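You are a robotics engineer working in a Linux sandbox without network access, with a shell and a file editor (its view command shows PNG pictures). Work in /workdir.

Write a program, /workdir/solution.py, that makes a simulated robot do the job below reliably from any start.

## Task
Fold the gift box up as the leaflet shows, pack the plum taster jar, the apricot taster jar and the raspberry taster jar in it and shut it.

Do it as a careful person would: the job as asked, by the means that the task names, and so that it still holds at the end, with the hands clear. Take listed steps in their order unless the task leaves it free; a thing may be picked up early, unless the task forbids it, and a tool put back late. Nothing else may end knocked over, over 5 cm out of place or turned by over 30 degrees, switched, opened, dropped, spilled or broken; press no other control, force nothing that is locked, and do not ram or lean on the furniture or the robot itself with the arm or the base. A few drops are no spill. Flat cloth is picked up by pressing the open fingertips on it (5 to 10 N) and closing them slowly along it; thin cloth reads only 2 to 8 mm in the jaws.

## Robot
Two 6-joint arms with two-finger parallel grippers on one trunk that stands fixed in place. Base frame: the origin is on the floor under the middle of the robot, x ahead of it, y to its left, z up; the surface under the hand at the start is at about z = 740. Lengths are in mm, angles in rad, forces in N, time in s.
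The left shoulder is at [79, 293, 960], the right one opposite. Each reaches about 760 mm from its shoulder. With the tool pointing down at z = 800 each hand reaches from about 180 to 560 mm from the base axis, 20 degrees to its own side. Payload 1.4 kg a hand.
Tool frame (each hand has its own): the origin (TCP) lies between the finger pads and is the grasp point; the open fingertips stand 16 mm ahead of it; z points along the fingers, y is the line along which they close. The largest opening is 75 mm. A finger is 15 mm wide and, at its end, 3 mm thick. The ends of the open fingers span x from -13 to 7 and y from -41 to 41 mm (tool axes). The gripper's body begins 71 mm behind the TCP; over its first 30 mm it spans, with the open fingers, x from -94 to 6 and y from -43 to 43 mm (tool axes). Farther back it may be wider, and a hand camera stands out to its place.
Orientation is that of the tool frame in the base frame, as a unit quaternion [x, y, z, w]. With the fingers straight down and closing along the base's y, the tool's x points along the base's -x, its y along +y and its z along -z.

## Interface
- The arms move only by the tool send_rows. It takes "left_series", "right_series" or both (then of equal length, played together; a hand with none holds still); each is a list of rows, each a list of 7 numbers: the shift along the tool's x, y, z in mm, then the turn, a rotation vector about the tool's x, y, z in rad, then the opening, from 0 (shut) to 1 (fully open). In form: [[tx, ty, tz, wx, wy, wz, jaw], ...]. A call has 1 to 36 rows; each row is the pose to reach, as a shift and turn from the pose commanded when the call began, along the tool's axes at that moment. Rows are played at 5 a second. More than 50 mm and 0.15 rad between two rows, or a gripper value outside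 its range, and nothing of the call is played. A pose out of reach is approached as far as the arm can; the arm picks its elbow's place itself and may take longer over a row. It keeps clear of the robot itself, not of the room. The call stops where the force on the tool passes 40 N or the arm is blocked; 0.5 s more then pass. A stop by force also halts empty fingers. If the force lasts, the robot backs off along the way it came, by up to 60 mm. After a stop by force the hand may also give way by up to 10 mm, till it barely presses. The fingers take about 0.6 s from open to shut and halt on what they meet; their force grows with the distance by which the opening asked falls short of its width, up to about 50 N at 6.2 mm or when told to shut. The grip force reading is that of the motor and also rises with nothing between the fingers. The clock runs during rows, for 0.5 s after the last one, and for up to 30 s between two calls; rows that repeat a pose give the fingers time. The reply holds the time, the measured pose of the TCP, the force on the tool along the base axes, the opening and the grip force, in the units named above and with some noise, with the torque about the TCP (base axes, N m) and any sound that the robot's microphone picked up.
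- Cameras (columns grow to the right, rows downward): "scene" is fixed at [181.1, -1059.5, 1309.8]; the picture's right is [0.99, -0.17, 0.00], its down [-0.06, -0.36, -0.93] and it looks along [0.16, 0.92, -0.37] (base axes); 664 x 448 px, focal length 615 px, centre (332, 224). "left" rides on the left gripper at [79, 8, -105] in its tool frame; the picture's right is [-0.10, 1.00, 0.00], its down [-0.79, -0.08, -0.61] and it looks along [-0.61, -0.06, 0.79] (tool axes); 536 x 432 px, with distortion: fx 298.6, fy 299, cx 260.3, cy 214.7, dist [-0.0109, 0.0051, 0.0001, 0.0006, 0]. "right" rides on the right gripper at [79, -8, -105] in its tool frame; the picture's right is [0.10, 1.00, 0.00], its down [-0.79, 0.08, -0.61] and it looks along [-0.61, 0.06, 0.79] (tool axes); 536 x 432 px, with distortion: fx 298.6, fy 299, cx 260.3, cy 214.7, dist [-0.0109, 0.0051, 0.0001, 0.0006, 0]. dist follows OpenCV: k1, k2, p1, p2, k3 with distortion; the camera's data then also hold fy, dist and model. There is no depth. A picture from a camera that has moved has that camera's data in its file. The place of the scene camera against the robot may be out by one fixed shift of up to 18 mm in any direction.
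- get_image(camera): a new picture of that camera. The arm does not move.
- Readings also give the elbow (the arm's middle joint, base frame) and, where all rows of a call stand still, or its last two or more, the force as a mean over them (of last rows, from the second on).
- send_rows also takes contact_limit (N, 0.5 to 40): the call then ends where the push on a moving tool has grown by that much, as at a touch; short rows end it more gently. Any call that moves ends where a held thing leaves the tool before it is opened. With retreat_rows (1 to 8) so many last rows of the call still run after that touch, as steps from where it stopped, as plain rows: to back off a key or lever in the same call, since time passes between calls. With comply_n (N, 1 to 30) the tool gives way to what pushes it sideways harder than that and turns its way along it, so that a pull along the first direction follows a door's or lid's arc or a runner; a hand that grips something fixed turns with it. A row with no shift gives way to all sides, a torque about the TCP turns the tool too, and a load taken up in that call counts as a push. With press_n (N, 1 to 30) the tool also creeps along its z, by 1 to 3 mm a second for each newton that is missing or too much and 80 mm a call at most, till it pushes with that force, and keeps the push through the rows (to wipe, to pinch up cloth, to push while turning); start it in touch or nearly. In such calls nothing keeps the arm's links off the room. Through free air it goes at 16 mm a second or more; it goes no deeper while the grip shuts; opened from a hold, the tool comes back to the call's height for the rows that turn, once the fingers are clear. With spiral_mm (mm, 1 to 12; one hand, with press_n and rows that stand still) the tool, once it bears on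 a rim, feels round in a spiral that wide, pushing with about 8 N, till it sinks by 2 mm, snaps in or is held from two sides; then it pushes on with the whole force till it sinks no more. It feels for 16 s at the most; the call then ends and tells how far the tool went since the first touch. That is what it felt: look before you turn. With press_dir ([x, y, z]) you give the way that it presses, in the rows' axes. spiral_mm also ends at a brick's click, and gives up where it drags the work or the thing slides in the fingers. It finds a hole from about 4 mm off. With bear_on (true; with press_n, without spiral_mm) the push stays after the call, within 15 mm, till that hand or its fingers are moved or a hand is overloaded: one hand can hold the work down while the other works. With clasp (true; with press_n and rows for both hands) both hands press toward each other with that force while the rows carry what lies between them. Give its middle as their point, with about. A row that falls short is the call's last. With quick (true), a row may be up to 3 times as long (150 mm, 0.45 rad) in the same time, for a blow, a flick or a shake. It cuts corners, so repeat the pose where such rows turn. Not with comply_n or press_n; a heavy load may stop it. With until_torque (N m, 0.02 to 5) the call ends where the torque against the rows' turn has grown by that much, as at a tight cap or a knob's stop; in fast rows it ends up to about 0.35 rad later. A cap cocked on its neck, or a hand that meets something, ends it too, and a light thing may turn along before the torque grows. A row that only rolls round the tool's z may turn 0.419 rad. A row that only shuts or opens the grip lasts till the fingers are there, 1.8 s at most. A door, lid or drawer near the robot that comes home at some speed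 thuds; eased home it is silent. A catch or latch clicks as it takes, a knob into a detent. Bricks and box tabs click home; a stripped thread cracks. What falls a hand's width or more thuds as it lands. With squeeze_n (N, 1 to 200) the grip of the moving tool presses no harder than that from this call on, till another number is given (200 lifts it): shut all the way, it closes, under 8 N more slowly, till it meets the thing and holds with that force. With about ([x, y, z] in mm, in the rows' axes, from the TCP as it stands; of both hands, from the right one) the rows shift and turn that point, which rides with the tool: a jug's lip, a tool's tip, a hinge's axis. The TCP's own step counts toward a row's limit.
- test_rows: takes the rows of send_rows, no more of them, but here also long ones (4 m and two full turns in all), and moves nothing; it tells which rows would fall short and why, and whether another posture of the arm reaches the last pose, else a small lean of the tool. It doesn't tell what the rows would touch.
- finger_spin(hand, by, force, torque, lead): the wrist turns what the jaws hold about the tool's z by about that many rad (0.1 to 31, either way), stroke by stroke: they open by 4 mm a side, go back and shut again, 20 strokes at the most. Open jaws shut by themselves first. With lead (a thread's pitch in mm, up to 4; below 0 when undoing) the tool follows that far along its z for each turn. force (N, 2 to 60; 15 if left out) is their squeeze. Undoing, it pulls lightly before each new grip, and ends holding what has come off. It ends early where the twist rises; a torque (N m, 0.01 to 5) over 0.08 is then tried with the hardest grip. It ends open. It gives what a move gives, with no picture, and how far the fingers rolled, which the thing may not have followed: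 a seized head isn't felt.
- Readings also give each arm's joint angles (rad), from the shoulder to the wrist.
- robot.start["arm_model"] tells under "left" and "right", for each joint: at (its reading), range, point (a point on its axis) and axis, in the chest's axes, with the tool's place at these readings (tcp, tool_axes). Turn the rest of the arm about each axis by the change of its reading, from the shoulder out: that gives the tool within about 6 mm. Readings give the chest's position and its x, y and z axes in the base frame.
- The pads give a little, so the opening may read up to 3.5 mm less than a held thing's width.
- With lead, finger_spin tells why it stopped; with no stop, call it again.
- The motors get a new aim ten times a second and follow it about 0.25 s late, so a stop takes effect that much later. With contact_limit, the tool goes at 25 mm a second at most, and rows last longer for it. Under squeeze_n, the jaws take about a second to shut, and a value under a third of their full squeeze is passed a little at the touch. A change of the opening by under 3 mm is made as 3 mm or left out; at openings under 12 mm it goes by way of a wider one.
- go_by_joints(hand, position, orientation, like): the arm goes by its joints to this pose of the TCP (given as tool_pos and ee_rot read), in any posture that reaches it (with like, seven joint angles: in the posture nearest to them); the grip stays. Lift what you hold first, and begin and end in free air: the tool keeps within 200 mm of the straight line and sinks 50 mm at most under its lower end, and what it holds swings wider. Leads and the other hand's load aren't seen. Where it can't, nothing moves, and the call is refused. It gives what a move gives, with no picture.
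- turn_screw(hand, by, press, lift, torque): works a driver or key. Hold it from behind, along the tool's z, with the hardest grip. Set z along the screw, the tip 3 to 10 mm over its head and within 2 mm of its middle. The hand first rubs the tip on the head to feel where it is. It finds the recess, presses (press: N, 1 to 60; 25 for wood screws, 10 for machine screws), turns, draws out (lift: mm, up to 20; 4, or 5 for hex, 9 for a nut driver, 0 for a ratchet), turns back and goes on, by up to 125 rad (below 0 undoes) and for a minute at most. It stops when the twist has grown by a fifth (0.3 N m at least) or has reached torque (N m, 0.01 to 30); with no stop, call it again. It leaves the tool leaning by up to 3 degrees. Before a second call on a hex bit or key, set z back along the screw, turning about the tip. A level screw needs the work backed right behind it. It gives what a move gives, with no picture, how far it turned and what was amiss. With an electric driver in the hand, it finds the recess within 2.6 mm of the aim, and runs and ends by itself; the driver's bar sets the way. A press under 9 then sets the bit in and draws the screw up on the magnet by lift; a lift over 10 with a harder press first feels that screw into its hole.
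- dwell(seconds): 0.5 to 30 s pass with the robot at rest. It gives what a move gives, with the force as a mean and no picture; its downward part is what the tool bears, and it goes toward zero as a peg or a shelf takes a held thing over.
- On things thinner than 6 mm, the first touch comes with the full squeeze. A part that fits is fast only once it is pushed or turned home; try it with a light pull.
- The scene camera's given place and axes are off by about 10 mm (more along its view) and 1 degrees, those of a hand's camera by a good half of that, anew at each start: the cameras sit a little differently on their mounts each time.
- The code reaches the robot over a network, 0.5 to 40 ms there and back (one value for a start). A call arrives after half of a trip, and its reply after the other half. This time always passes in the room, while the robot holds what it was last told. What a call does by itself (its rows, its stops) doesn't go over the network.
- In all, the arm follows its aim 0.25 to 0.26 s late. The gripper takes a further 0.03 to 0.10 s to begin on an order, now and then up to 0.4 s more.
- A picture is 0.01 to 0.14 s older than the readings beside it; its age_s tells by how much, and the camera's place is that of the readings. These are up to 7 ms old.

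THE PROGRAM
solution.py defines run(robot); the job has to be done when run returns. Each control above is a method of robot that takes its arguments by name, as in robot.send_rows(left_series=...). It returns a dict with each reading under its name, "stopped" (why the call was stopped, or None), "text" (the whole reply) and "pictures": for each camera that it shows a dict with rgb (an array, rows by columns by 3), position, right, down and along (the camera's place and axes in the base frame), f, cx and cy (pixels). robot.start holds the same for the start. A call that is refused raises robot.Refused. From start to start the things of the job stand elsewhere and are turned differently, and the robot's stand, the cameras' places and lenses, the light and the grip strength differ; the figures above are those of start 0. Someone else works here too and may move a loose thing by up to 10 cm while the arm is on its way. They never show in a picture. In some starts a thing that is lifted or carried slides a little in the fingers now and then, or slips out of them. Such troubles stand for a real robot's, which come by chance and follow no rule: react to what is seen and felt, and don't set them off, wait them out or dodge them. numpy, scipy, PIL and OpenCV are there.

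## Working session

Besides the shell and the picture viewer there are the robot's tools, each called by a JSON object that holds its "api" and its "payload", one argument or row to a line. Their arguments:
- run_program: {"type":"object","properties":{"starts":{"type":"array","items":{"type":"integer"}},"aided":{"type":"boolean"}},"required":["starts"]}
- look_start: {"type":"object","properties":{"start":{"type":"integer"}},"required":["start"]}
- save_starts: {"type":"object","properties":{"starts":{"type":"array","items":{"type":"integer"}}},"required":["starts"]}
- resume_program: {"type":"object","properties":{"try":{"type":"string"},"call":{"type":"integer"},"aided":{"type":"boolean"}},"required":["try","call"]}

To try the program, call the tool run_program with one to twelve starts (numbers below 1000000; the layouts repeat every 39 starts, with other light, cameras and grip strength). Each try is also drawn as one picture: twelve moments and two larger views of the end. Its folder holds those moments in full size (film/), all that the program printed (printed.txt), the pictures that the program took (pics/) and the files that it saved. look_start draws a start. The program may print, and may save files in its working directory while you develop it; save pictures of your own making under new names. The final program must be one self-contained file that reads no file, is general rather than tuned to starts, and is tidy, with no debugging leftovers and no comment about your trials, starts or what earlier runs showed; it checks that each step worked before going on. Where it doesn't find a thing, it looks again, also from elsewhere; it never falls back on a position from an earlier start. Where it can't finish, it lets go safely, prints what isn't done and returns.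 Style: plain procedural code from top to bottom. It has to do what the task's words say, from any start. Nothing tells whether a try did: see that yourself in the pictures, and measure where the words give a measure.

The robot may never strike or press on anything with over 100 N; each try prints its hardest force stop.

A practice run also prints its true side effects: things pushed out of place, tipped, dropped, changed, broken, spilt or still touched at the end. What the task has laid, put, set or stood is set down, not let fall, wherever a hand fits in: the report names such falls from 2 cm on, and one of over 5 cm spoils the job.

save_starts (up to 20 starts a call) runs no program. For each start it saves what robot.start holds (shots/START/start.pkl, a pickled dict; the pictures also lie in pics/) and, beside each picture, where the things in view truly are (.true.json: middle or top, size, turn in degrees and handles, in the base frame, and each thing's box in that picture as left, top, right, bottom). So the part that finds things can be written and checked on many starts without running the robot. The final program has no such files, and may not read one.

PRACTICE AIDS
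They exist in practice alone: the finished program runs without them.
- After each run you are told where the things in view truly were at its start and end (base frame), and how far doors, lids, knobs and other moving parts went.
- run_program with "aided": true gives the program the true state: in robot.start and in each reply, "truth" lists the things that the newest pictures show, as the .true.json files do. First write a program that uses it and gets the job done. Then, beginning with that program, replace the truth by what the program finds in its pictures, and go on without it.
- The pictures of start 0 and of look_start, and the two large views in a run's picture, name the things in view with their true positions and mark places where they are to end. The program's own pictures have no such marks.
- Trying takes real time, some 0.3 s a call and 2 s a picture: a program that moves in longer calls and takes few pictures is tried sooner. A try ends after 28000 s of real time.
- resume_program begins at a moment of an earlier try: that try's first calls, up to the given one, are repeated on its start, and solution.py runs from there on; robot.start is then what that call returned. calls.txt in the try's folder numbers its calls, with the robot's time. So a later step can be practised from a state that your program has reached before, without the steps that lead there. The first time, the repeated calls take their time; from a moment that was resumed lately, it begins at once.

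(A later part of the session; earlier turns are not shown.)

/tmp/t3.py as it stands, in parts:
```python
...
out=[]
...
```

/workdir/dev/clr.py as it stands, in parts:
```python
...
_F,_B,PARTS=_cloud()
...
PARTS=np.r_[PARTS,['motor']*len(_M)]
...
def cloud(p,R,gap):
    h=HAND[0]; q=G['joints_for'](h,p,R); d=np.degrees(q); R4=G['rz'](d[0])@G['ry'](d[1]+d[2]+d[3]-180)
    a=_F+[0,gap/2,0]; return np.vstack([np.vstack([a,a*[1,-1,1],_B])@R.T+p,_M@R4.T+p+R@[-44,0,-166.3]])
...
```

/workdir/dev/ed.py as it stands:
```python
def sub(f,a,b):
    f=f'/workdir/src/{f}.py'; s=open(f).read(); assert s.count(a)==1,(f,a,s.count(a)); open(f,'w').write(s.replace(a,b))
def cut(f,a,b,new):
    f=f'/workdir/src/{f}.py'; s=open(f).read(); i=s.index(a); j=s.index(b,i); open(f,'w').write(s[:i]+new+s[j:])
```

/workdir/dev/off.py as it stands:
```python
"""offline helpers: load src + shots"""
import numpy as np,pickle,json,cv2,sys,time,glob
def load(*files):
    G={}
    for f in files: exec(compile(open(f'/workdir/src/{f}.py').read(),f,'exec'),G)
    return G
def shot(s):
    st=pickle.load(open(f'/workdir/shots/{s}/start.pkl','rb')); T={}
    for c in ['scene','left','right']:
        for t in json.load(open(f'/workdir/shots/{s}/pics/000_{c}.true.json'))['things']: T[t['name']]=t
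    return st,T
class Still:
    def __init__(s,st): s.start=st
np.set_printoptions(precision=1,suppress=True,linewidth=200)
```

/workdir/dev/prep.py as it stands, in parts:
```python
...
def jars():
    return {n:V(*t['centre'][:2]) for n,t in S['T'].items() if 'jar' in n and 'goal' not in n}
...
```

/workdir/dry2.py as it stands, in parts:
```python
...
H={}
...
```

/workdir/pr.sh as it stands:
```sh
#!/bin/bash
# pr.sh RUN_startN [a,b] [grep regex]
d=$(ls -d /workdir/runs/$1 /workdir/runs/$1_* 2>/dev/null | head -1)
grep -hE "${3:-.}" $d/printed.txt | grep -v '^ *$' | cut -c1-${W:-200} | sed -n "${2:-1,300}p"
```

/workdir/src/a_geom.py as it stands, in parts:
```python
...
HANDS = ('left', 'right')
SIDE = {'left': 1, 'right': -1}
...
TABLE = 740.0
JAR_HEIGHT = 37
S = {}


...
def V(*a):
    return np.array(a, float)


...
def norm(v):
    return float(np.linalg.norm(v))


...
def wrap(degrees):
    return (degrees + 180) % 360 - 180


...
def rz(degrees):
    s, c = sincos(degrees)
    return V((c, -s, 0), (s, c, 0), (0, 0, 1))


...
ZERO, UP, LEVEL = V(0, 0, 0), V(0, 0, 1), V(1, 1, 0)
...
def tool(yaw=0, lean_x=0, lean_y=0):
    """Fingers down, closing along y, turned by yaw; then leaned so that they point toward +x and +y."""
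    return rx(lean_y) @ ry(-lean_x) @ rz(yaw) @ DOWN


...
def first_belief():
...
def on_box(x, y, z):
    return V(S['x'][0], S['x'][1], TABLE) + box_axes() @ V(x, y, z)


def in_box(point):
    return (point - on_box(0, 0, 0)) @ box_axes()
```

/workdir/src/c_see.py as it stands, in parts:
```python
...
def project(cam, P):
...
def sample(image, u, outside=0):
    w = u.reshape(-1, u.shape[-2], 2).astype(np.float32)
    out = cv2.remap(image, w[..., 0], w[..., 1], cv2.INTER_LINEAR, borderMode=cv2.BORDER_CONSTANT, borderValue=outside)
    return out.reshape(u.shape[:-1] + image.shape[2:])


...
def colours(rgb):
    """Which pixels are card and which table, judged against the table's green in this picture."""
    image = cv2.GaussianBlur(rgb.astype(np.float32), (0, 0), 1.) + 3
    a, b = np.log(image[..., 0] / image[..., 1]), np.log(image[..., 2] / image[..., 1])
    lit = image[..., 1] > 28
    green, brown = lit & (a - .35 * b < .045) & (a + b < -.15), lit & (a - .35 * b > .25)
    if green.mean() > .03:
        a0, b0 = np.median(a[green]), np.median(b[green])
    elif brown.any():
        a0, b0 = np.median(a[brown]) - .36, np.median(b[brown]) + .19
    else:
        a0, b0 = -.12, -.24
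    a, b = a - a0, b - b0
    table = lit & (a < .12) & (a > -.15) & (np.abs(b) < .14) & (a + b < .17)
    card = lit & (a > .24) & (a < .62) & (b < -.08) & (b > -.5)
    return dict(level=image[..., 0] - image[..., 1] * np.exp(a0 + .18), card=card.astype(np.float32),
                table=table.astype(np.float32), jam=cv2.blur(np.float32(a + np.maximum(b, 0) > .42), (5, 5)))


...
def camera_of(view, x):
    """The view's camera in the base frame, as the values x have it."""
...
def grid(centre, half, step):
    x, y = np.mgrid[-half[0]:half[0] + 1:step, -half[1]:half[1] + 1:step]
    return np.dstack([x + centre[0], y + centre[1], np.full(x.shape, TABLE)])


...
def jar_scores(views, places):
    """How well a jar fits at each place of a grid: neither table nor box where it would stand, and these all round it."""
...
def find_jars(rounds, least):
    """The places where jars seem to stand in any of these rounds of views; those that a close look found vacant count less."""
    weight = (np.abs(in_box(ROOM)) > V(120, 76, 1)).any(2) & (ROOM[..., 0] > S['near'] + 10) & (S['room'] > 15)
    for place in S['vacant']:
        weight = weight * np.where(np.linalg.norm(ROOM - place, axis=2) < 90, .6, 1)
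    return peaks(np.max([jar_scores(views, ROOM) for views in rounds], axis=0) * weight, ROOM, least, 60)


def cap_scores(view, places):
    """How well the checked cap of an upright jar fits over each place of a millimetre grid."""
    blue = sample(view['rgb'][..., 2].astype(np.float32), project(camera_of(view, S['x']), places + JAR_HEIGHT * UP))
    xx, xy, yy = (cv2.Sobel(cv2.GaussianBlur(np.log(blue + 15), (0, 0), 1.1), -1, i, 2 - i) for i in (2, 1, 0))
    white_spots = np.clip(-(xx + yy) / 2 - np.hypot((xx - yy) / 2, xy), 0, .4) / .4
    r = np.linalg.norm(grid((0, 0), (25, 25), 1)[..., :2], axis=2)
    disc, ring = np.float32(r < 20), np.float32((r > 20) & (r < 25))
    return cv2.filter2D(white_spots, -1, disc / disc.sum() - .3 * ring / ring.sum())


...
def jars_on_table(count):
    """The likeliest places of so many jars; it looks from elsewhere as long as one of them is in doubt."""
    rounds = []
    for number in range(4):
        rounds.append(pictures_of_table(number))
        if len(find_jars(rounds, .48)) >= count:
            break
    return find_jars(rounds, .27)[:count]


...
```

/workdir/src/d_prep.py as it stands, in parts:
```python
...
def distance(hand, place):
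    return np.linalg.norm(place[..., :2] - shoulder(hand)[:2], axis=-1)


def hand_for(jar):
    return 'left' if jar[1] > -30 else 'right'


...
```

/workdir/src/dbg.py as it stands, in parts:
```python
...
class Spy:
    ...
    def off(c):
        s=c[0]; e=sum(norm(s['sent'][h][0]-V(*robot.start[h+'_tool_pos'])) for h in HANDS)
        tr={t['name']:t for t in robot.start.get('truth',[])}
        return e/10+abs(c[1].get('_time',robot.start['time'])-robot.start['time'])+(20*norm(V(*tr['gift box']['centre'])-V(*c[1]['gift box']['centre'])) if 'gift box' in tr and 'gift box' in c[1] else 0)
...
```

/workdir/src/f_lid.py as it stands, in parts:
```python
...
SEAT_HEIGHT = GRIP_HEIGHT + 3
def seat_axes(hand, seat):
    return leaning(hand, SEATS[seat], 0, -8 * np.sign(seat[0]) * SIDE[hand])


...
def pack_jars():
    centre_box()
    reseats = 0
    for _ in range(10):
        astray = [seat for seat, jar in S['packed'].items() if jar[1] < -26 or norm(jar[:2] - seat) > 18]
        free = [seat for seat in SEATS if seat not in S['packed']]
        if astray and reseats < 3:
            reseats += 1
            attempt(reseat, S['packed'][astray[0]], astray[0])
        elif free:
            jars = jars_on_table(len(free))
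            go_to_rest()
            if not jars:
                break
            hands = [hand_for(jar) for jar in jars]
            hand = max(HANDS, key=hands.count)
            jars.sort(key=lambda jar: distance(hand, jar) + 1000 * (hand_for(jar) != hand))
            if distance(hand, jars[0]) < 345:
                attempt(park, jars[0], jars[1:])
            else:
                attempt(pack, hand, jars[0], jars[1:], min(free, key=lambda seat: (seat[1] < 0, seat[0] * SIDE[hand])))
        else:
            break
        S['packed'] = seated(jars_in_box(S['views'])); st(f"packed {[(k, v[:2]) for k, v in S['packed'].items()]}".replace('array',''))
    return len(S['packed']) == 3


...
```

View /tmp/a.jpg

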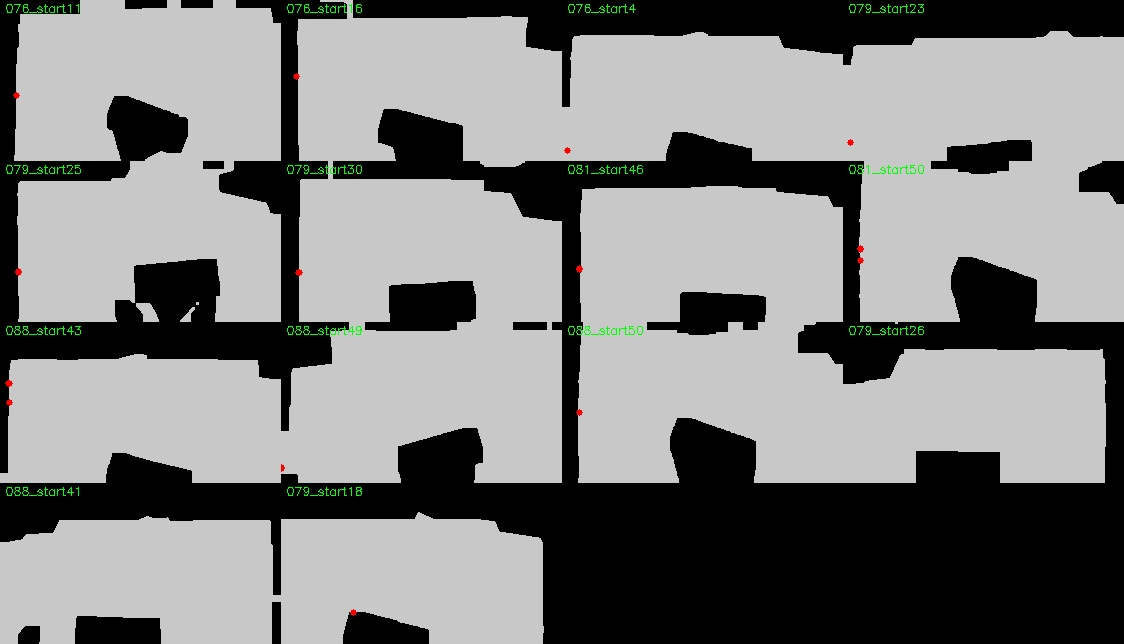

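```bash
cd /workdir; cat > /tmp/e.py <<'E'
exec(open('dev/ed.py').read())
sub('c_see','''    """The places where jars seem to stand in any of these rounds of views; those that a close look found vacant count less."""
''','''    """The places where jars seem to stand in any of these rounds of views; the table's rim and places found vacant count less."""
''')
sub('c_see','''    for place in S['vacant']:''','''    weight = weight * (.6 + .4 * cv2.erode(S['free'], np.ones((9, 9)), borderValue=0))
    for place in S['vacant']:''')
E
python3 /tmp/e.py; ./pr.sh 088_start39 | sed -n '/pack_jars/,/fold_wings/p' | cut -c1-200; grep -l "held thing left" runs/0[78]*/printed.txt | while read f; do echo $f; grep -B1 -A6 "held thing left" $f | grep -E "jar=|held thing" | cut -c1-170 | head -4; done
```

```text
#291 === pack_jars t=610 real=980
#291 > carry_box l 
#293 gripped l tip[-39 -60 26] err[1 -3 -2] op2 box=[424 2 -89] back=89 lid=-1
#294 turned l tip[-24 -77 27] err[0 1 -2] op2 box=[407 -14 -90]
#299 seen 865 de[0.9 1.2 -0.2] |
#304 jars [420 425]e4 [540 430]e11 [445 -425]e2
#305 > pack l 
#307 jar [421 428 740] [420 425 740]
#309 picked l tip[-440 10 35] err[-1 2 0] op42 ajar=[419 422 759]
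#310 carried l tip[0 17 38] err[0 0 2] op42 ajar=[421 -14 762]
#312 open l tip[-2 17 35] err[-2 0 -1] op51 ajar=[422 -14 761]
#317 seen 865 de[0.9 1.2 -0.2] | ajar=[420 -12 761]
#318 packed [((0, 17), ([-2., 14]))]
#322 jars [540 430]e11 [445 -425]e2
#323 > pack l 
#325 jar [536 429 740] [540 430 740]
#327 picked l tip[-443 127 35] err[-1 3 0] op42 pjar=[534 422 759]
#328 carried l tip[-37 -24 38] err[1 -2 2] op42 pjar=[380 22 762]t3
#330 open l tip[-37 -23 39] err[1 -1 3] op51 pjar=[380 22 761]
#335 seen 866 de[0.9 1.2 -0.2] lid+3 |
#336 packed [((-38, -22), ([-38., -28])), ((0, 17), ([-2., 14]))]
#336 > reseat 
#339 picked l tip[-38 -28 40] err[0 0 0] op42 pjar=[380 24 762]
#342 open l tip[-37 -22 40] err[1 0 4] op51 pjar=[387 23 761] ajar=[421 -13 761]
#347 seen 866 de[1.1 1.1 -0.3] |
#348 packed [((-38, -22), ([-39., -21])), ((0, 17), ([-1., 14]))]
#352 jars [445 -425]e2
#353 > pack r 
#355 jar [445 -427 740] [445 -425 740]
#357 picked r tip[413 37 34] err[0 0 -1] op42 rjar=[444 -424 759]
#358 ! r tip[239 -10 54] err[0 0 0] op0 rjar=[424 -308 758] STOP row 6 (right hand): the held thing left the tool; the commanded pose 
#358 carried r tip[239 -10 54] err[0 0 0] op0 STOP row 6 (right hand): the held thing left the tool; the commanded pose 
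#365 seen 868 de[1.1 1.2 -0.3] lid+4 |
#368 packed [((-38, -22), ([-39., -21])), ((0, 17), ([-1., 15]))]
#372 jars [425 -310]e2
#373 > pack r 
#375 jar [426 -310 740] [425 -310 740]
#377 picked r tip[296 18 35] err[-1 2 0] op42 rjar=[424 -308 759]
#378 carried r tip[38 -21 39] err[0 1 3] op42 rjar=[386 -51 762]t3
#380 open r tip[40 -23 38] err[2 -1 2] op51 rjar=[386 -50 761]
#385 seen 867 de[1.1 1.1 -0.3] lid+4 | rjar=[385 -53 761]
#386 packed [((38, -22), ([40., -22])), ((-38, -22), ([-39., -21])), ((0, 17), ([-1., 15]))]
#386 === fold_wings t=760 real=1198
runs/073_start7/printed.txt
#32 picked r tip[274 125 35] err[1 -2 0] op42 rjar=[466 -209 759]
#33 ! r tip[350 127 52] err[0 0 0] op0 rjar=[471 -248 758] STOP row 5 (right hand): the held thing left the tool; the commanded pose 
#33 carried r tip[350 127 52] err[0 0 0] op0 STOP row 5 (right hand): the held thing left the tool; the commanded pose 
#40 jars [455 420]e1 [475 -230]e5 [570 415]e2 rjar=[472 -226 758]
runs/079_start18/printed.txt
#290 picked l tip[-553 67 36] err[-2 2 1] op42 ajar=[505 514 759]
#291 ! l tip[-411 36 52] err[0 0 0] op0 ajar=[493 410 758] STOP row 5 (left hand): the held thing left the tool; the commanded pose i
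#291 carried l tip[-411 36 52] err[0 0 0] op0 STOP row 5 (left hand): the held thing left the tool; the commanded pose i
#310 picked l tip[-447 56 36] err[0 1 1] op42 ajar=[493 411 759]
runs/079_start21/printed.txt
#20 ! r tip[293 114 58] err[0 0 0] op22 rjar=[520 -320 758] STOP row 7 (right hand): the held thing left the tool; the commanded pose 
#20 carried r tip[293 114 58] err[0 0 0] op22 STOP row 7 (right hand): the held thing left the tool; the commanded pose 
#34 picked r tip[248 115 32] err[-1 -3 -3] op42 rjar=[519 -319 759]
#35 carried r tip[353 112 32] err[1 -1 -1] op42 rjar=[524 -422 759]
runs/079_start26/printed.txt
#365 picked r tip[427 32 36] err[0 1 1] op42 rjar=[470 -412 759]
#366 ! r tip[293 2 53] err[0 0 0] op12 rjar=[454 -301 758] STOP row 5 (right hand): the held thing left the tool; the commanded pose 
#366 carried r tip[293 2 53] err[0 0 0] op12 STOP row 5 (right hand): the held thing left the tool; the commanded pose 
#373 seen 857 de[-0.7 -4.1 0.5] | rjar=[455 -309 758]
runs/080_start0/printed.txt
#306 picked l tip[-416 3 34] err[-2 0 -1] op42 ajar=[421 421 759]
#307 ! l tip[-239 -16 55] err[0 0 0] op12 ajar=[410 303 758] STOP row 6 (left hand): the held thing left the tool; the commanded pose i
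#307 carried l tip[-239 -16 55] err[0 0 0] op12 STOP row 6 (left hand): the held thing left the tool; the commanded pose i
#326 picked l tip[-295 -13 34] err[-1 -1 -1] op42 ajar=[411 303 759]
runs/080_start32/printed.txt
#335 picked r tip[391 -36 36] err[-1 1 1] op42 rjar=[395 -409 759]
#336 ! r tip[269 -27 55] err[0 0 0] op0 rjar=[404 -341 758] STOP row 5 (right hand): the held thing left the tool; the commanded pose 
#336 carried r tip[269 -27 55] err[0 0 0] op0 STOP row 5 (right hand): the held thing left the tool; the commanded pose 
#355 picked r tip[322 -31 33] err[0 -3 -2] op42 rjar=[404 -341 759]
runs/080_start34/printed.txt
#20 ! l tip[-263 42 52] err[0 0 0] op0 pjar=[371 441 758] STOP row 5 (left hand): the held thing left the tool; the commanded pose i
#20 carried l tip[-263 42 52] err[0 0 0] op0 STOP row 5 (left hand): the held thing left the tool; the commanded pose i
#34 picked l tip[-257 9 34] err[0 -2 -1] op42 pjar=[371 442 759]
#35 carried l tip[-272 34 34] err[0 -1 1] op42 pjar=[396 458 758]
runs/087_start45/printed.txt
#19 picked r tip[322 78 33] err[3 -3 -2] op42 rjar=[410 -349 759]
#20 ! r tip[367 120 54] err[0 0 0] op0 rjar=[421 -390 758] STOP row 7 (right hand): the held thing left the tool; the commanded pose 
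#20 carried r tip[367 120 54] err[0 0 0] op0 STOP row 7 (right hand): the held thing left the tool; the commanded pose 
#35 carried r tip[374 129 33] err[0 0 0] op42 rjar=[430 -418 758]
runs/088_start39/printed.txt
#357 picked r tip[413 37 34] err[0 0 -1] op42 rjar=[444 -424 759]
#358 ! r tip[239 -10 54] err[0 0 0] op0 rjar=[424 -308 758] STOP row 6 (right hand): the held thing left the tool; the commanded pose 
#358 carried r tip[239 -10 54] err[0 0 0] op0 STOP row 6 (right hand): the held thing left the tool; the commanded pose 
#377 picked r tip[296 18 35] err[-1 2 0] op42 rjar=[424 -308 759]
```

```bash
cd /workdir; cat > /tmp/t8.py <<'E'
exec(open('dev/off.py').read())
import zlib
G=load('a_geom','b_move','c_see','d_prep'); globals().update(G)
ds=sorted(glob.glob('runs/07[369]_*')+glob.glob('runs/08[018]_*'))[int(sys.argv[1])::2]; out=[]
for d in ds:
    try: L=pickle.load(open(d+'/log.pkl','rb')); ST=pickle.load(open(d+'/states.pkl','rb'))
    except Exception: continue
    for e in L:
        if e['kind']!='jars' or e['n']<150: continue
        S.update(pickle.loads(zlib.decompress(ST[max(k for k in ST if k<=e['n'])]))[0]); S.update(e['S']); S['vacant']=[]
        views=[dict(v,**colours(v['rgb'])) for v in e['views']]
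        tj={k[0]:V(*t['centre'][:2],740) for k,t in e['truth'].items() if 'jar' in k and 'foot_top_z' in t}
        tj={k:j for k,j in tj.items() if (abs(in_box(j))[:2]>V(100,55)).any()}
        J=find_jars([views],.27); row={}
        for j in J:
            k=min(tj,key=lambda k:norm(tj[k]-j),default=None)
            if k is None or norm(tj[k]-j)>25: row['x']=j; continue
            per=[]
            for v in views:
                im=v['rgb'].astype(np.float32)+3; g=np.median(im[v['table']>0],axis=0)
                P=grid(j,(12,12),3)+37*UP; u=project(camera_of(v,S['x']),P)
                c=sample(im,u)/g; w=sample(v['jam'],u)*(1-sample(v['table'],u))
                per.append((v['camera'],w.mean(),(c*w[...,None]).sum((0,1))/(w.sum()+1e-6)))
            row[k]=per
        out.append((d[5:],e['n'],row,len(tj)))
    del L
pickle.dump(out,open(f'/tmp/hue{sys.argv[1]}.pkl','wb'))
E
python3 /tmp/t8.py 0 & python3 /tmp/t8.py 1; wait; cat > /tmp/t9.py <<'E'
import pickle,numpy as np
O=pickle.load(open('/tmp/hue0.pkl','rb'))+pickle.load(open('/tmp/hue1.pkl','rb')); print(len(O),'false',[(r[0],r[1],r[2]['x'][:2].tolist()) for r in O if 'x' in r[2]][:40],'missed',[(r[0],r[1]) for r in O if len([k for k in r[2] if k!='x'])<r[3]])
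for k in 'par':
    for cams in (('scene',),('left','right')):
        A=[]
        for r in O:
            if k in r[2]:
                p=[x for x in r[2][k] if x[0] in cams]; w=sum(x[1] for x in p)
                if w>.1: c=sum(x[1]*x[2] for x in p)/w; a,b=np.log(c[0]/c[1]),np.log(c[2]/c[1]); A.append((w,a,b,np.degrees(np.arctan2(b,a))))
        A=np.array(A); print(k,cams,len(A)); print(np.percentile(A,(0,5,50,95,100),axis=0).round(2).T)
E
python3 /tmp/t9.py
```

```text
241 false [('076_start16', 321, [480.0, -625.0]), ('076_start16', 339, [545.0, -625.0]), ('076_start4', 298, [850.0, -675.0]), ('076_start4', 316, [850.0, -675.0]), ('079_start23', 321, [810.0, -665.0]), ('079_start23', 339, [810.0, -665.0]), ('081_start46', 362, [635.0, -615.0]), ('088_start49', 373, [810.0, -665.0]), ('073_start7', 507, [565.0, -620.0]), ('073_start7', 525, [645.0, -625.0]), ('079_start30', 305, [655.0, -610.0]), ('079_start30', 323, [655.0, -610.0]), ('081_start50', 319, [595.0, -615.0]), ('081_start50', 337, [595.0, -615.0]), ('081_start50', 355, [540.0, -615.0]), ('081_start50', 369, [540.0, -615.0]), ('081_start50', 383, [595.0, -620.0]), ('081_start50', 397, [595.0, -615.0]), ('081_start50', 411, [595.0, -620.0]), ('081_start50', 425, [595.0, -615.0]), ('081_start50', 439, [540.0, -615.0]), ('081_start50', 453, [540.0, -615.0]), ('088_start50', 347, [550.0, -615.0]), ('088_start50', 365, [480.0, -615.0])] missed [('073_start19', 339), ('073_start19', 369), ('079_start26', 304), ('081_start50', 319), ('081_start50', 337), ('081_start50', 355), ('081_start50', 369), ('081_start50', 383), ('081_start50', 397), ('081_start50', 411), ('081_start50', 425), ('081_start50', 439), ('081_start50', 453)]
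p ('scene',) 58
[[  0.13   0.16   0.45   0.88   0.96]
 [  0.23   0.26   0.3    0.38   0.41]
 [ -0.12   0.17   0.2    0.29   0.32]
 [-18.3   29.95  35.42  41.96  47.35]]
p ('left', 'right') 100
[[ 0.19  0.8   0.92  0.97  0.99]
 [ 0.26  0.27  0.34  0.41  0.5 ]
 [ 0.2   0.22  0.25  0.32  0.37]
 [32.25 34.08 37.19 40.06 41.45]]
a ('scene',) 90
[[  0.1    0.12   0.6    0.91   0.97]
 [  0.39   0.41   0.49   0.57   0.6 ]
 [ -0.58  -0.55  -0.26  -0.17  -0.13]
 [-48.86 -44.02 -28.39 -20.67 -13.77]]
a ('left', 'right') 142
[[  0.31   0.73   0.94   0.98   1.59]
 [  0.4    0.48   0.53   0.59   0.63]
 [ -0.69  -0.6   -0.35  -0.28  -0.22]
 [-52.42 -47.32 -33.87 -27.66 -23.56]]
r ('scene',) 131
[[ 1.100e-01  4.400e-01  9.200e-01  9.900e-01  9.900e-01]
 [ 2.100e-01  5.000e-01  6.900e-01  9.100e-01  9.800e-01]
 [-0.000e+00  3.000e-02  1.500e-01  2.300e-01  2.600e-01]
 [-4.400e-01  3.470e+00  1.215e+01  1.539e+01  4.782e+01]]
r ('left', 'right') 229
[[ 0.35  0.96  0.99  1.    1.53]
 [ 0.63  0.68  0.85  0.96  1.17]
 [-0.02  0.15  0.2   0.24  0.26]
 [-1.42 11.76 13.22 14.73 16.08]]
```

```bash
cd /workdir; cat > /tmp/e.py <<'E'
exec(open('dev/ed.py').read())
sub('c_see',"(.6 + .4 * cv2.erode(","(.5 + .5 * cv2.erode(")
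sub('c_see','''    return dict(level=image[..., 0] - image[..., 1] * np.exp(a0 + .18), card=card.astype(np.float32),
                table=table.astype(np.float32), jam=cv2.blur(np.float32(a + np.maximum(b, 0) > .42), (5, 5)))''',
'''    jam = cv2.blur(np.float32(a + np.maximum(b, 0) > .42), (5, 5))
    return dict(level=image[..., 0] - image[..., 1] * np.exp(a0 + .18), card=card.astype(np.float32),
                table=table.astype(np.float32), jam=jam, tint=np.float32(np.dstack([a * jam, b * jam])))''')
sub('c_see','''def cap_scores(''','''def kind_of(jar, views):
    """Which of the jars this is, by the hue of its cap in the view that shows it best."""
    view = max(views, key=lambda view: jar_scores([view], grid(jar, (30, 30), 5))[6, 6])
    a, b = sample(view['tint'], project(camera_of(view, S['x']), grid(jar, (12, 12), 3) + JAR_HEIGHT * UP)).sum((0, 1))
    return min(CAP_HUES, key=lambda kind: abs(wrap(np.degrees(np.arctan2(b, a)) - CAP_HUES[kind])))


def cap_scores(''')
sub('c_see','''    """The likeliest places of so many jars; it looks from elsewhere as long as one of them is in doubt."""''',
'''    """The likeliest places of so many jars, in the order of packing; it looks from elsewhere as long as one is in doubt."""''')
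sub('c_see',"    return find_jars(rounds, .27)[:count]","    return sorted(find_jars(rounds, .27)[:count], key=lambda jar: list(CAP_HUES).index(kind_of(jar, sum(rounds, []))))")
sub('a_geom',"JAR_HEIGHT = 37\n","JAR_HEIGHT = 37\nCAP_HUES = {'plum': 37, 'apricot': -37, 'raspberry': 13}\n")
sub('f_lid','''            hands = [hand_for(jar) for jar in jars]
            hand = max(HANDS, key=hands.count)
            jars.sort(key=lambda jar: distance(hand, jar) + 1000 * (hand_for(jar) != hand))
''','''            hand = hand_for(jars[0])
''')
sub('f_lid',"min(free, key=lambda seat: (seat[1] < 0, seat[0] * SIDE[hand]))","min(free, key=lambda seat: seat[0] * SIDE[hand])")
E
python3 /tmp/e.py; cat > /tmp/t8.py <<'E'
exec(open('dev/off.py').read())
import zlib
G=load('a_geom','b_move','c_see','d_prep'); globals().update(G)
ds=sorted(glob.glob('runs/07[369]_*')+glob.glob('runs/08[018]_*'))[int(sys.argv[1])::2]; H={k:[] for k in 'par'}
for d in ds:
    try: L=pickle.load(open(d+'/log.pkl','rb')); ST=pickle.load(open(d+'/states.pkl','rb'))
    except Exception: continue
    for e in L:
        if e['kind']!='jars': continue
        S.update(pickle.loads(zlib.decompress(ST[max(k for k in ST if k<=e['n'])]))[0]); S.update(e['S']); S['vacant']=[]
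        views=[dict(v,**colours(v['rgb'])) for v in e['views']]
        tj={k[0]:V(*t['centre'][:2],740) for k,t in e['truth'].items() if 'jar' in k and 'foot_top_z' in t}
        tj={k:j for k,j in tj.items() if (abs(in_box(j))[:2]>V(100,55)).any()}
        J=find_jars([views],.27); got=0
        for j in J:
            k=min(tj,key=lambda k:norm(tj[k]-j),default=None)
            if k is None or norm(tj[k]-j)>25: print('false',d,e['n'],j); continue
            got+=1
            view = max(views, key=lambda view: jar_scores([view], grid(j, (30, 30), 5))[6, 6])
            a, b = sample(view['tint'], project(camera_of(view, S['x']), grid(j, (12, 12), 3) + 37 * UP)).sum((0, 1))
            H[k].append(np.degrees(np.arctan2(b,a)))
            if kind_of(j,views)[0]!=k: print('wrong',d,e['n'],k,kind_of(j,views),view['camera'],H[k][-1])
        if got<len(tj): print('missed',d,e['n'])
    del L
for k in H: print(k,len(H[k]),np.percentile(H[k],(0,2,50,98,100)))
E
python3 /tmp/t8.py 0 >/tmp/o0 & python3 /tmp/t8.py 1 >/tmp/o1; wait; cat /tmp/o0 /tmp/o1; cat dry3.py | head -70
```

```text
missed runs/073_start19 339
missed runs/073_start19 369
missed runs/073_start5 14
missed runs/076_start16 14
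false runs/076_start4 298 [ 850. -675.  740.]
false runs/076_start4 316 [ 850. -675.  740.]
wrong runs/079_start15 53 p raspberry left 21.033072
wrong runs/079_start15 301 p raspberry left 23.320627
false runs/079_start23 321 [ 810. -665.  740.]
false runs/079_start23 339 [ 810. -665.  740.]
missed runs/079_start29 14
missed runs/080_start33 14
wrong runs/081_start40 14 p raspberry scene 0.0
wrong runs/081_start40 27 p raspberry scene 0.0
wrong runs/088_start45 40 p raspberry right 24.26044
false runs/088_start49 373 [ 810. -665.  740.]
p 192 [ 0.  24.1 35.8 39.3 41.1]
a 205 [-56.1 -54.3 -35.3 -22.6 -21.7]
r 250 [-5.2  6.7 12.4 14.1 14.2]
wrong runs/076_start15 53 p raspberry left 21.860207
missed runs/079_start26 304
wrong runs/079_start28 14 p raspberry scene 0.0
wrong runs/079_start28 27 p raspberry scene 20.453764
wrong runs/079_start28 40 p raspberry scene 0.0
wrong runs/079_start28 53 p raspberry scene 0.0
wrong runs/079_start28 328 p raspberry scene 0.0
missed runs/081_start50 319
missed runs/081_start50 337
missed runs/081_start50 355
missed runs/081_start50 369
missed runs/081_start50 383
missed runs/081_start50 397
missed runs/081_start50 411
missed runs/081_start50 425
missed runs/081_start50 439
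missed runs/081_start50 453
wrong runs/081_start68 53 a raspberry scene 0.0
wrong runs/088_start40 14 p raspberry scene 0.0
wrong runs/088_start40 27 p raspberry scene 0.0
p 190 [ 0.   0.  34.8 39.9 44.8]
a 214 [-53.7 -50.5 -33.8 -16.1   0. ]
r 255 [ 4.8  5.8 12.5 14.  16.4]
"""dry run of the whole job with perfect perception. args: START [-c] [-B x y]"""
import sys,re
src=open('/workdir/dry2.py').read()
src=src.replace("if len(sys.argv)>4:","if 0:")
head,tail=src.split("G['S']['dry']=1")
exec(head)
S=G['S']; V=G['V']; S['dry']=1
import pickle
s_=[x for x in pickle.load(open('/tmp/shots.pkl','rb')) if x[0]==s][0]
JARS=[V(*p,740) for p in s_[3].values()]
def find_everything():
    S.update({k:s_[1][k] for k in('near','far','room','free')}); S['free']=S['free']|(G['ROOM'][...,0]>S['near']); b=T['gift box']; S['x'][:3]=*b['centre'][:2],b['yaw']
    for h in G['HANDS']: G['swing'](h,G['rest'](h)['P'],G['DOWN'])
    for n in range(4): G["pictures_of_table"](n); G['pictures_from']({h:G['viewpoint'](h,n) for h in G['HANDS']})
    return True
def find_box(v,e):
    for n,a in e.items(): S['x'][G['FOLD'][n]]=a
    if '-B' in sys.argv and abs(S['x'][2]+90)<1 and G['fold']('back')>70:
        i=sys.argv.index('-B'); S['x'][:2]=float(sys.argv[i+1]),float(sys.argv[i+2]); G['off_by']=lambda g:0
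    return 999
G['STEPS'][0]=(find_everything,'')
INB=[]; G['jars_in_box']=lambda v:list(INB); _sd=G['set_down']; cur=[None]
def set_down(P):
    JARS.pop(cur[0])
    if abs(P[1])<300: INB.append(G['in_box'](P)*V(1,1,0))
    if abs(P[1])>300: JARS.append(V(*P[:2],740)); print('  park',P[:2],end='')
    return _sd(P)
def near(v,p): cur[0]=int(np.argmin([np.linalg.norm(p-j) for j in JARS])); return p
def roll(h,_r=G['roll_side']): _r(h); return True
G.update(find_box=find_box,snap=lambda c:None,fit_box=lambda *a:999,calibrate_by=lambda v:999,find_jars=lambda v,l:list(JARS),find_jar_near=near,set_down=set_down,roll_side=roll)
G['holding']=lambda h:True
if '-A' in sys.argv:
    i=sys.argv.index('-A')
    def pa(): S['x'][:3]=float(sys.argv[i+1]),float(sys.argv[i+2]),float(sys.argv[i+3]); return True
    G['STEPS'][1:3]=[(pa,'')]; G['pa']=pa; del G['STEPS'][4:]
if '-s' in sys.argv: del G['STEPS'][3:]
CL={}
def wr(q,_w=G['within_range']):
    m=np.minimum(q-G['Q_MIN'],G['Q_MAX']-q)*57; m[2]=min(m[2] if q[2]>2 else 99,(510-np.sqrt(264**2+252.2**2+2*264*252.2*np.cos(q[2]-.24)))/5)
    if m.min()<5:
        import inspect
        names=[f.function for f in inspect.stack(0) if f.function not in('wr','commands','move','go','<dictcomp>','<listcomp>','<module>')]
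        j=int(m.argmin()); k=names[0]+(':reach' if j==2 and q[2]<2 else f':q{j+1}'); CL[k]=min(CL.get(k,99),round(float(m.min())*(5 if 'reach' in k else 1)))
    return _w(q)
G['within_range']=wr
import atexit; atexit.register(lambda:print('clipped',CL))
os.chdir('/tmp'); r=Rb(); G['run'](r); print('time',round(r.t),'calls',G['N'][0])
```

```bash
cd /workdir; cat > /tmp/t8.py <<'E'
exec(open('dev/off.py').read())
import zlib
G=load('a_geom','b_move','c_see','d_prep'); globals().update(G)
ds=sorted(glob.glob('runs/07[369]_*')+glob.glob('runs/08[018]_*'))[int(sys.argv[1])::2]; out=[]
for d in ds:
    try: L=pickle.load(open(d+'/log.pkl','rb')); ST=pickle.load(open(d+'/states.pkl','rb'))
    except Exception: continue
    for e in L:
        if e['kind']!='jars': continue
        S.update(pickle.loads(zlib.decompress(ST[max(k for k in ST if k<=e['n'])]))[0]); S.update(e['S']); S['vacant']=[]
        views=[dict(v,**colours(v['rgb'])) for v in e['views']]
        tj={k[0]:V(*t['centre'][:2],740) for k,t in e['truth'].items() if 'jar' in k and 'foot_top_z' in t}
        tj={k:j for k,j in tj.items() if (abs(in_box(j))[:2]>V(100,55)).any()}
        for j in find_jars([views],.27):
            k=min(tj,key=lambda k:norm(tj[k]-j),default=None)
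            if k is None or norm(tj[k]-j)>25: continue
            per=[]
            for view in views:
                u=project(camera_of(view, S['x']), grid(j, (12, 12), 3) + 37 * UP)
                per.append([jar_scores([view], grid(j, (30, 30), 5))[6, 6],sample(view['jam']**1,u).mean(),*sample(view['tint'],u).mean((0,1))])
            out.append((d[5:],e['n'],k,np.array(per)))
    del L
pickle.dump(out,open(f'/tmp/hue{sys.argv[1]}.pkl','wb'))
E
python3 /tmp/t8.py 0 & python3 /tmp/t8.py 1; wait; cat > /tmp/t9.py <<'E'
import pickle,numpy as np
np.set_printoptions(precision=2,suppress=True,linewidth=200)
O=pickle.load(open('/tmp/hue0.pkl','rb'))+pickle.load(open('/tmp/hue1.pkl','rb'))
for late in (0,1):
  for k in 'par':
    A=[]
    for d,n,kk,p in O:
        if kk!=k or (n>150)!=late: continue
        w=np.maximum(p[:,0],0); j,a,b=w@p[:,1:]; A.append((a/(j+1e-6),b/(j+1e-6),np.degrees(np.arctan2(b,a))))
    A=np.array(A); print(late,k,len(A),*np.percentile(A,(0,2,50,98,100),axis=0).T)
P={'p':(.36,.25),'a':(.55,-.38),'r':(.85,.18)}
for d,n,k,p in O:
    w=np.maximum(p[:,0],0); j,a,b=w@p[:,1:]; t=np.array([a,b])/(j+1e-6); D={q:np.linalg.norm(t-P[q]) for q in P}
    if min(v for q,v in D.items() if q!=k)-D[k]<.12: print(d,n,k,t,p.ravel())
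E
python3 /tmp/t9.py
```

```text
0 p 272 [0.   0.2  0.37 0.6  0.67] [0.   0.12 0.26 0.43 0.49] [ 0.   20.7  35.09 39.01 43.89]
0 a 276 [0.37 0.44 0.52 0.6  0.62] [-0.82 -0.71 -0.37 -0.23 -0.16] [-56.06 -52.61 -35.38 -24.97 -21.72]
0 r 276 [0.48 0.63 0.83 1.12 1.16] [0.01 0.07 0.17 0.26 0.27] [ 1.31  6.79 11.89 13.81 17.27]
1 p 110 [0.25 0.27 0.35 0.53 0.71] [0.15 0.18 0.24 0.39 0.53] [23.32 28.52 35.41 39.11 40.51]
1 a 143 [0.44 0.45 0.52 0.59 0.61] [-0.85 -0.67 -0.37 -0.26 -0.23] [-54.53 -51.85 -35.29 -27.63 -24.03]
1 r 229 [0.57 0.64 0.87 1.12 1.14] [-0.04  0.11  0.19  0.26  0.26] [-3.85  8.57 12.23 14.39 15.65]
073_start0 14 p [0.66 0.49] [-0.02  0.    0.    0.    0.62  0.99  0.66  0.48  0.    0.    0.    0.  ]
073_start0 27 p [0.67 0.49] [-0.02  0.    0.    0.    0.62  0.99  0.66  0.49  0.    0.    0.    0.  ]
073_start19 347 r [0.65 0.14] [0.   0.   0.   0.   0.26 0.64 0.38 0.08 0.47 0.89 0.59 0.13]
073_start19 377 r [0.66 0.14] [0.   0.   0.   0.   0.24 0.43 0.25 0.05 0.47 0.89 0.6  0.13]
073_start5 18 p [0.57 0.4 ] [0.   0.   0.   0.   0.8  0.8  0.45 0.32 0.   0.   0.   0.  ]
076_start16 18 p [0.57 0.42] [0.27 0.   0.   0.   0.86 0.83 0.48 0.35 0.   0.   0.   0.  ]
076_start4 14 r [0.57 0.07] [0.39 0.68 0.33 0.04 0.   0.   0.   0.   0.42 0.99 0.62 0.07]
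076_start4 27 r [0.58 0.07] [0.39 0.68 0.33 0.05 0.   0.   0.   0.   0.4  0.99 0.63 0.07]
076_start4 40 r [0.56 0.01] [0.42 0.78 0.4  0.02 0.   0.   0.   0.   0.37 0.87 0.52 0.  ]
076_start4 53 r [0.62 0.09] [0.3  0.73 0.38 0.03 0.   0.   0.   0.   0.45 0.97 0.65 0.11]
076_start4 280 r [ 0.58 -0.04] [ 0.36  0.7   0.36 -0.01  0.    0.    0.    0.    0.39  0.9   0.56 -0.05]
076_start4 298 r [ 0.58 -0.03] [ 0.34  0.6   0.29 -0.02  0.    0.    0.    0.    0.39  0.88  0.56 -0.02]
076_start4 316 r [ 0.57 -0.04] [ 0.34  0.58  0.28 -0.01  0.    0.    0.    0.    0.38  0.88  0.55 -0.04]
079_start23 14 r [0.65 0.13] [0.39 0.74 0.35 0.06 0.   0.   0.   0.   0.5  0.94 0.71 0.16]
079_start23 27 r [0.64 0.13] [0.39 0.74 0.36 0.06 0.   0.   0.   0.   0.5  0.95 0.7  0.15]
079_start25 14 r [0.65 0.11] [0.43 0.78 0.4  0.02 0.   0.   0.   0.   0.54 1.   0.73 0.16]
079_start25 27 r [0.65 0.11] [0.43 0.77 0.4  0.03 0.   0.   0.   0.   0.54 1.   0.73 0.16]
079_start25 40 r [0.64 0.06] [ 0.42  0.8   0.38 -0.06  0.    0.    0.    0.    0.5   0.99  0.74  0.16]
079_start25 53 r [0.63 0.07] [ 0.43  0.8   0.38 -0.05  0.    0.    0.    0.    0.49  0.99  0.73  0.16]
079_start25 277 r [0.65 0.14] [0.3  0.9  0.45 0.06 0.   0.   0.   0.   0.55 0.99 0.72 0.18]
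079_start25 313 r [0.63 0.09] [0.35 0.92 0.46 0.02 0.   0.   0.   0.   0.49 0.98 0.71 0.14]
080_start0 14 p [0.65 0.48] [-0.02  0.    0.    0.    0.62  0.99  0.65  0.48  0.    0.    0.    0.  ]
080_start0 27 p [0.67 0.49] [-0.    0.    0.    0.    0.63  0.99  0.66  0.49  0.    0.    0.    0.  ]
080_start31 14 p [0.59 0.42] [-0.    0.    0.    0.    0.55  0.9   0.54  0.38  0.    0.    0.    0.  ]
080_start31 27 p [0.58 0.41] [0.07 0.23 0.07 0.02 0.54 0.88 0.52 0.37 0.   0.   0.   0.  ]
088_start39 14 p [0.6  0.43] [0.62 0.3  0.07 0.05 0.59 0.94 0.67 0.49 0.   0.   0.   0.  ]
088_start49 18 p [0.59 0.4 ] [ 0.19  0.    0.   -0.    0.64  0.91  0.54  0.36  0.    0.    0.    0.  ]
073_start1 14 r [0.48 0.1 ] [0.53 0.83 0.4  0.08 0.   0.   0.   0.   0.   0.   0.   0.  ]
073_start1 40 p [0.66 0.48] [0.   0.   0.   0.   0.6  0.98 0.65 0.47 0.   0.   0.   0.  ]
073_start1 266 p [0.71 0.53] [-0.01  0.    0.    0.    0.61  0.99  0.7   0.52  0.    0.    0.    0.  ]
076_start6 53 p [0.59 0.43] [0.   0.   0.   0.   0.6  0.95 0.56 0.4  0.   0.   0.   0.  ]
076_start6 286 p [0.58 0.42] [0.   0.   0.   0.   0.61 0.95 0.56 0.4  0.   0.   0.   0.  ]
076_start9 53 p [0.56 0.4 ] [0.57 0.94 0.52 0.37 0.62 0.97 0.55 0.39 0.   0.   0.   0.  ]
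080_start19 53 r [0.64 0.15] [0.   0.   0.   0.   0.   0.   0.   0.   0.52 0.94 0.61 0.14]
081_start50 48 r [0.65 0.09] [0.37 0.73 0.4  0.04 0.   0.   0.   0.   0.35 0.46 0.37 0.07]
088_start43 14 r [0.64 0.07] [0.39 0.73 0.38 0.05 0.   0.   0.   0.   0.41 0.99 0.71 0.07]
088_start50 48 r [0.63 0.08] [0.42 0.79 0.44 0.04 0.   0.   0.   0.   0.36 0.45 0.35 0.07]
088_start50 65 r [0.64 0.09] [0.4  0.78 0.44 0.04 0.   0.   0.   0.   0.35 0.51 0.4  0.08]
088_start50 329 r [0.62 0.08] [0.35 0.71 0.4  0.03 0.   0.   0.   0.   0.33 0.35 0.25 0.05]
```

```bash
cd /workdir; cat > /tmp/e.py <<'E'
exec(open('dev/ed.py').read())
cut('c_see',"def kind_of(","def cap_scores(",'''def kind_of(jar, views):
    """Which of the jars this is, by the hue of its cap in the views that show it."""
    cap, around = grid(jar, (12, 12), 3) + JAR_HEIGHT * UP, grid(jar, (30, 30), 5)
    a, b = sum(sample(view['tint'], project(camera_of(view, S['x']), cap)).sum((0, 1)) * max(jar_scores([view], around)[6, 6], 0)
               for view in views)
    return min(CAP_HUES, key=lambda kind: abs(wrap(np.degrees(np.arctan2(b, a)) - CAP_HUES[kind])))


''')
sub('a_geom',"{'plum': 37, 'apricot': -37, 'raspberry': 13}","{'plum': 30, 'apricot': -35, 'raspberry': 9}")
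E
python3 /tmp/e.py; sed -i "s/^G\['holding'\]=lambda h:True/G['holding']=lambda h:True; G['kind_of']=lambda j,v:'raspberry' if j[1]<0 else 'plum' if j[0]>=max(k[0] for k in JARS if k[1]>0) and sum(k[1]>0 for k in JARS)>1 else 'apricot'/" dry3.py; ./mk2 dbg; ls /tmp/shots.pkl || cp dev/shots.pkl /tmp/; python3 dry3.py 0 -c 2>&1 | tail -30 | cut -c1-220; cat dev/clr.py | head -50
```

```text
/tmp/shots.pkl
  touch [('fold_sides', 1399), ('fold_side', 1393)] r rfe:tip- ro:tip- rt:tip+ ri:fing+,tip+
  touch [('fold_sides', 1399), ('fold_side', 1393)] r rfe:tip- ro:tip- rt:tip+ ri:fing+,tip+
  touch [('fold_sides', 1399), ('fold_side', 1393)] l base:tip+ tuck:motor
  touch [('fold_sides', 1399), ('fold_side', 1388)] r tuck:motor base:tip+,tip-
  touch [('fold_sides', 1399), ('fold_side', 1388)] l li:fing+
  touch [('fold_sides', 1399), ('fold_side', 1388)] l li:tip+
  touch [('fold_sides', 1399), ('fold_side', 1388)] r base:tip+,tip- tuck:motor
  touch [('fold_sides', 1399), ('fold_side', 1386)] r tuck:motor base:tip+,tip-
  touch [('fold_sides', 1399), ('fold_side', 1386)] l li:body,fing+,fing-,tip- lt:fing+,tip+ lfe:tip+ lo:fing+
  touch [('fold_sides', 1399), ('fold_side', 1386)] l lfe:tip+ lo:fing+ lt:fing+ li:fing+
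  touch [('fold_sides', 1399), ('fold_side', 1386)] l lfe:tip+ lo:fing+ lt:fing+ li:fing+,tip+
  touch [('fold_sides', 1399), ('fold_side', 1386)] r base:tip+,tip- tuck:motor
  touch [('fold_sides', 1399), ('fold_side', 1393)] r tuck:motor base:tip+,tip-
  touch [('fold_sides', 1399), ('fold_side', 1393)] l lfe:tip+ lo:tip+
  touch [('fold_sides', 1399), ('fold_side', 1393)] l lfe:tip+ lo:tip+ lt:tip- li:fing-,tip-
  touch [('fold_sides', 1399), ('fold_side', 1393)] l lfe:tip+ lo:tip+ lt:tip- li:fing-,tip-
  touch [('fold_sides', 1399), ('fold_side', 1393)] r base:tip+,tip- tuck:motor
=== pack_jars
=== fold_wings
  touch [('fold_wings', 1624), ('attempt', 1757)] r rw:fing-,tip+
  touch [('fold_wings', 1624), ('attempt', 1757)] r lid:tip-
  touch [('fold_wings', 1624), ('attempt', 1757)] l lw:fing+,tip+,tip-
  touch [('fold_wings', 1624), ('attempt', 1757)] l lid:tip+
=== shut_box
  touch [('shut_box', 1633), ('attempt', 1757)] l tuck:fing+,tip+
  touch [('shut_box', 1633), ('attempt', 1757)] l tuck:tip+
  touch [('shut_box', 1633), ('attempt', 1757)] l tuck:tip+
The box is folded, packed and shut.
time 708 calls 238
clipped {}
"""gripper vs box clearance. needs G (solution globals)"""
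import numpy as np,cv2
def _cloud():
    F=[];Fp=[]
    for z in list(np.arange(16.6,-20,-3))+list(np.arange(-24,-72,-6)):
        th=np.interp(-z,[-16.6,-13,-2,9.5,30,50,71],[3.4,5.6,7.7,10,19.1,27.5,27.5]); xs=np.interp(-z,[-16.6,-13,20.5,71],[-1,-6.2,-31.7,-70]); xe=np.interp(-z,[-16.6,-10],[4,7])
        for x in np.linspace(xs,xe,max(2,int((xe-xs)/5)+1)):
            for t in (0,th*np.interp(x,[xs,xe-8],[.35,1]) if xe-8>xs else th): F.append((x,t,z)); Fp.append('tip' if z>0 else 'fing')
    B=[];Bp=[]
    for x in np.linspace(-94,6,13):
        for y in np.linspace(-43,43,11):
            for z in (-71,-86,-101): B.append((x,y,z)); Bp.append('body')
    for z in np.arange(-110,-230,-12):
        for a in np.arange(0,6.28,.35): B.append((-44+34*np.cos(a),34*np.sin(a),z)); Bp.append('wrist')
    for x in np.arange(10,70,8): B.append((x,0,-110)); Bp.append('cam')
    for x in (-15,0,15):
        for y in (-20,0,20):
            for z in (-15,0,13): B.append((82+x,y,-110+z)); Bp.append('cam')
    return np.array(F),np.array(B),np.array([p+'+' for p in Fp]+[p+'-' for p in Fp]+Bp)
_F,_B,PARTS=_cloud()
_M=np.array([(x,r*np.cos(a),4+r*1.15*np.sin(a)) for x in np.arange(38,101,10) for r in (15,32) for a in np.arange(0,6.28,.35)]+[(x,y,z) for x in (-35,-15,0,15,35) for y in (-38,0,38) for z in (20,40,60,80,100)])
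PARTS=np.r_[PARTS,['motor']*len(_M)]
HAND=['left']
def cloud(p,R,gap):
    h=HAND[0]; q=G['joints_for'](h,p,R); d=np.degrees(q); R4=G['rz'](d[0])@G['ry'](d[1]+d[2]+d[3]-180)
    a=_F+[0,gap/2,0]; return np.vstack([np.vstack([a,a*[1,-1,1],_B])@R.T+p,_M@R4.T+p+R@[-44,0,-166.3]])
_SD={}
for _n,_o in G['OUTLINES'].items():
    _m=np.zeros((1200,1200),np.uint8); cv2.fillPoly(_m,[np.round(_o[:,:2]+600).astype(np.int32)],1); _SD[_n]=cv2.distanceTransform(1-_m,cv2.DIST_L2,5)
def clear(P,R,gap,t,ang=None,lim=4):
    """{panel:(distance,part)} in base frame w/ current belief"""
    x=G['S']['x']; a=x[G['FOLDS']].copy()
    for k,v in (ang or {}).items():
        for i,n in enumerate(G['CREASES']):
            if n==k or n.split(' ',1)[-1]==k: a[i]=v
    c=G['in_box'](cloud(P-R@t,R,gap)); out={}
    for n,(M,s) in G['folded'](a).items():
        q=(c-s)@M; i=np.clip(np.round(q[:,:2]+600).astype(int),0,1199); e=_SD[n][i[:,1],i[:,0]]
        d=np.hypot(e,q[:,2]-1.5)-1.5; k=d.argmin()
        if d[k]<lim: out[n]=(round(float(d[k]),1),str(PARTS[k]))
    k=c[:,2].argmin()
    if c[k,2]<lim: out['table']=(round(float(c[k,2]),1),str(PARTS[k]))
    return out
def sh(n): return ''.join(w[0] for w in n.split()) if ' ' in n else n
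def txt(o): return ' '.join(f"{sh(n)}:{p}{d:.0f}" for n,(d,p) in o.items())
def draw(items,ang=None,name='/tmp/a.png',k=1.3):
    """items: list of (P,R,gap,t[,ang]); views along box y, box x, and from above"""
    rows=[]
    for it in items:
        a=G['S']['x'][G['FOLDS']].copy()
```

```bash
cd /workdir; cat > /tmp/t10.py <<'E'
exec(open('dev/off.py').read())
G=load('a_geom','b_move','c_see','d_prep','d_fold','e_side','f_lid'); globals().update(G); exec(open('dev/clr.py').read())
first_belief(); S['x'][:3]=410,-15,-90
def cyl(c,x,y,z0,z1): 
    d=np.hypot(np.maximum(np.hypot(c[:,0]-x,c[:,1]-y)-21.5,0),np.maximum(c[:,2]-z1,0)); k=d.argmin(); return round(d[k],1),PARTS[k]
for seat,others in (((0,17),[(-38,-22),(-34,-18)]),((38,-22),[(0,17)]),((-38,-22),[(0,17)])):
  for gap in (42,51):
    for dz in (0,-3,10):
        R=seat_axes('left',seat); c=in_box(cloud(on_box(*seat,SEAT_HEIGHT+dz),R,gap)); print(seat,gap,dz,[cyl(c,*o,3,40) for o in others])
for pitch in (30,42):
    c=cloud(V(530,420,775),rz(14)@tool(0,pitch),75)-V(0,0,740); print(pitch,[cyl(c,530-d*.97,420-d*.24,0,37) for d in (60,90,110,130,150)])
E
python3 /tmp/t10.py
```

```text
(0, 17) 42 0 [(np.float64(5.1), np.str_('fing+')), (np.float64(1.8), np.str_('fing+'))]
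(0, 17) 42 -3 [(np.float64(3.0), np.str_('fing+')), (np.float64(0.3), np.str_('fing+'))]
(0, 17) 42 10 [(np.float64(12.1), np.str_('fing+')), (np.float64(8.7), np.str_('fing+'))]
(0, 17) 51 0 [(np.float64(4.7), np.str_('fing+')), (np.float64(1.8), np.str_('fing+'))]
(0, 17) 51 -3 [(np.float64(2.8), np.str_('fing+')), (np.float64(0.3), np.str_('fing+'))]
(0, 17) 51 10 [(np.float64(11.6), np.str_('fing+')), (np.float64(8.5), np.str_('fing+'))]
(38, -22) 42 0 [(np.float64(7.1), np.str_('tip+'))]
(38, -22) 42 -3 [(np.float64(6.8), np.str_('tip+'))]
(38, -22) 42 10 [(np.float64(8.2), np.str_('tip+'))]
(38, -22) 51 0 [(np.float64(4.4), np.str_('tip+'))]
(38, -22) 51 -3 [(np.float64(4.0), np.str_('tip+'))]
(38, -22) 51 10 [(np.float64(5.5), np.str_('tip+'))]
(-38, -22) 42 0 [(np.float64(7.1), np.str_('tip-'))]
(-38, -22) 42 -3 [(np.float64(6.8), np.str_('tip-'))]
(-38, -22) 42 10 [(np.float64(8.2), np.str_('tip-'))]
(-38, -22) 51 0 [(np.float64(4.4), np.str_('tip-'))]
(-38, -22) 51 -3 [(np.float64(4.0), np.str_('tip-'))]
(-38, -22) 51 10 [(np.float64(5.5), np.str_('tip-'))]
30 [(np.float64(37.9), np.str_('fing+')), (np.float64(39.6), np.str_('cam')), (np.float64(33.5), np.str_('cam')), (np.float64(33.5), np.str_('cam')), (np.float64(33.5), np.str_('cam'))]
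42 [(np.float64(33.4), np.str_('fing+')), (np.float64(21.0), np.str_('cam')), (np.float64(7.6), np.str_('cam')), (np.float64(5.2), np.str_('cam')), (np.float64(5.2), np.str_('cam'))]
```

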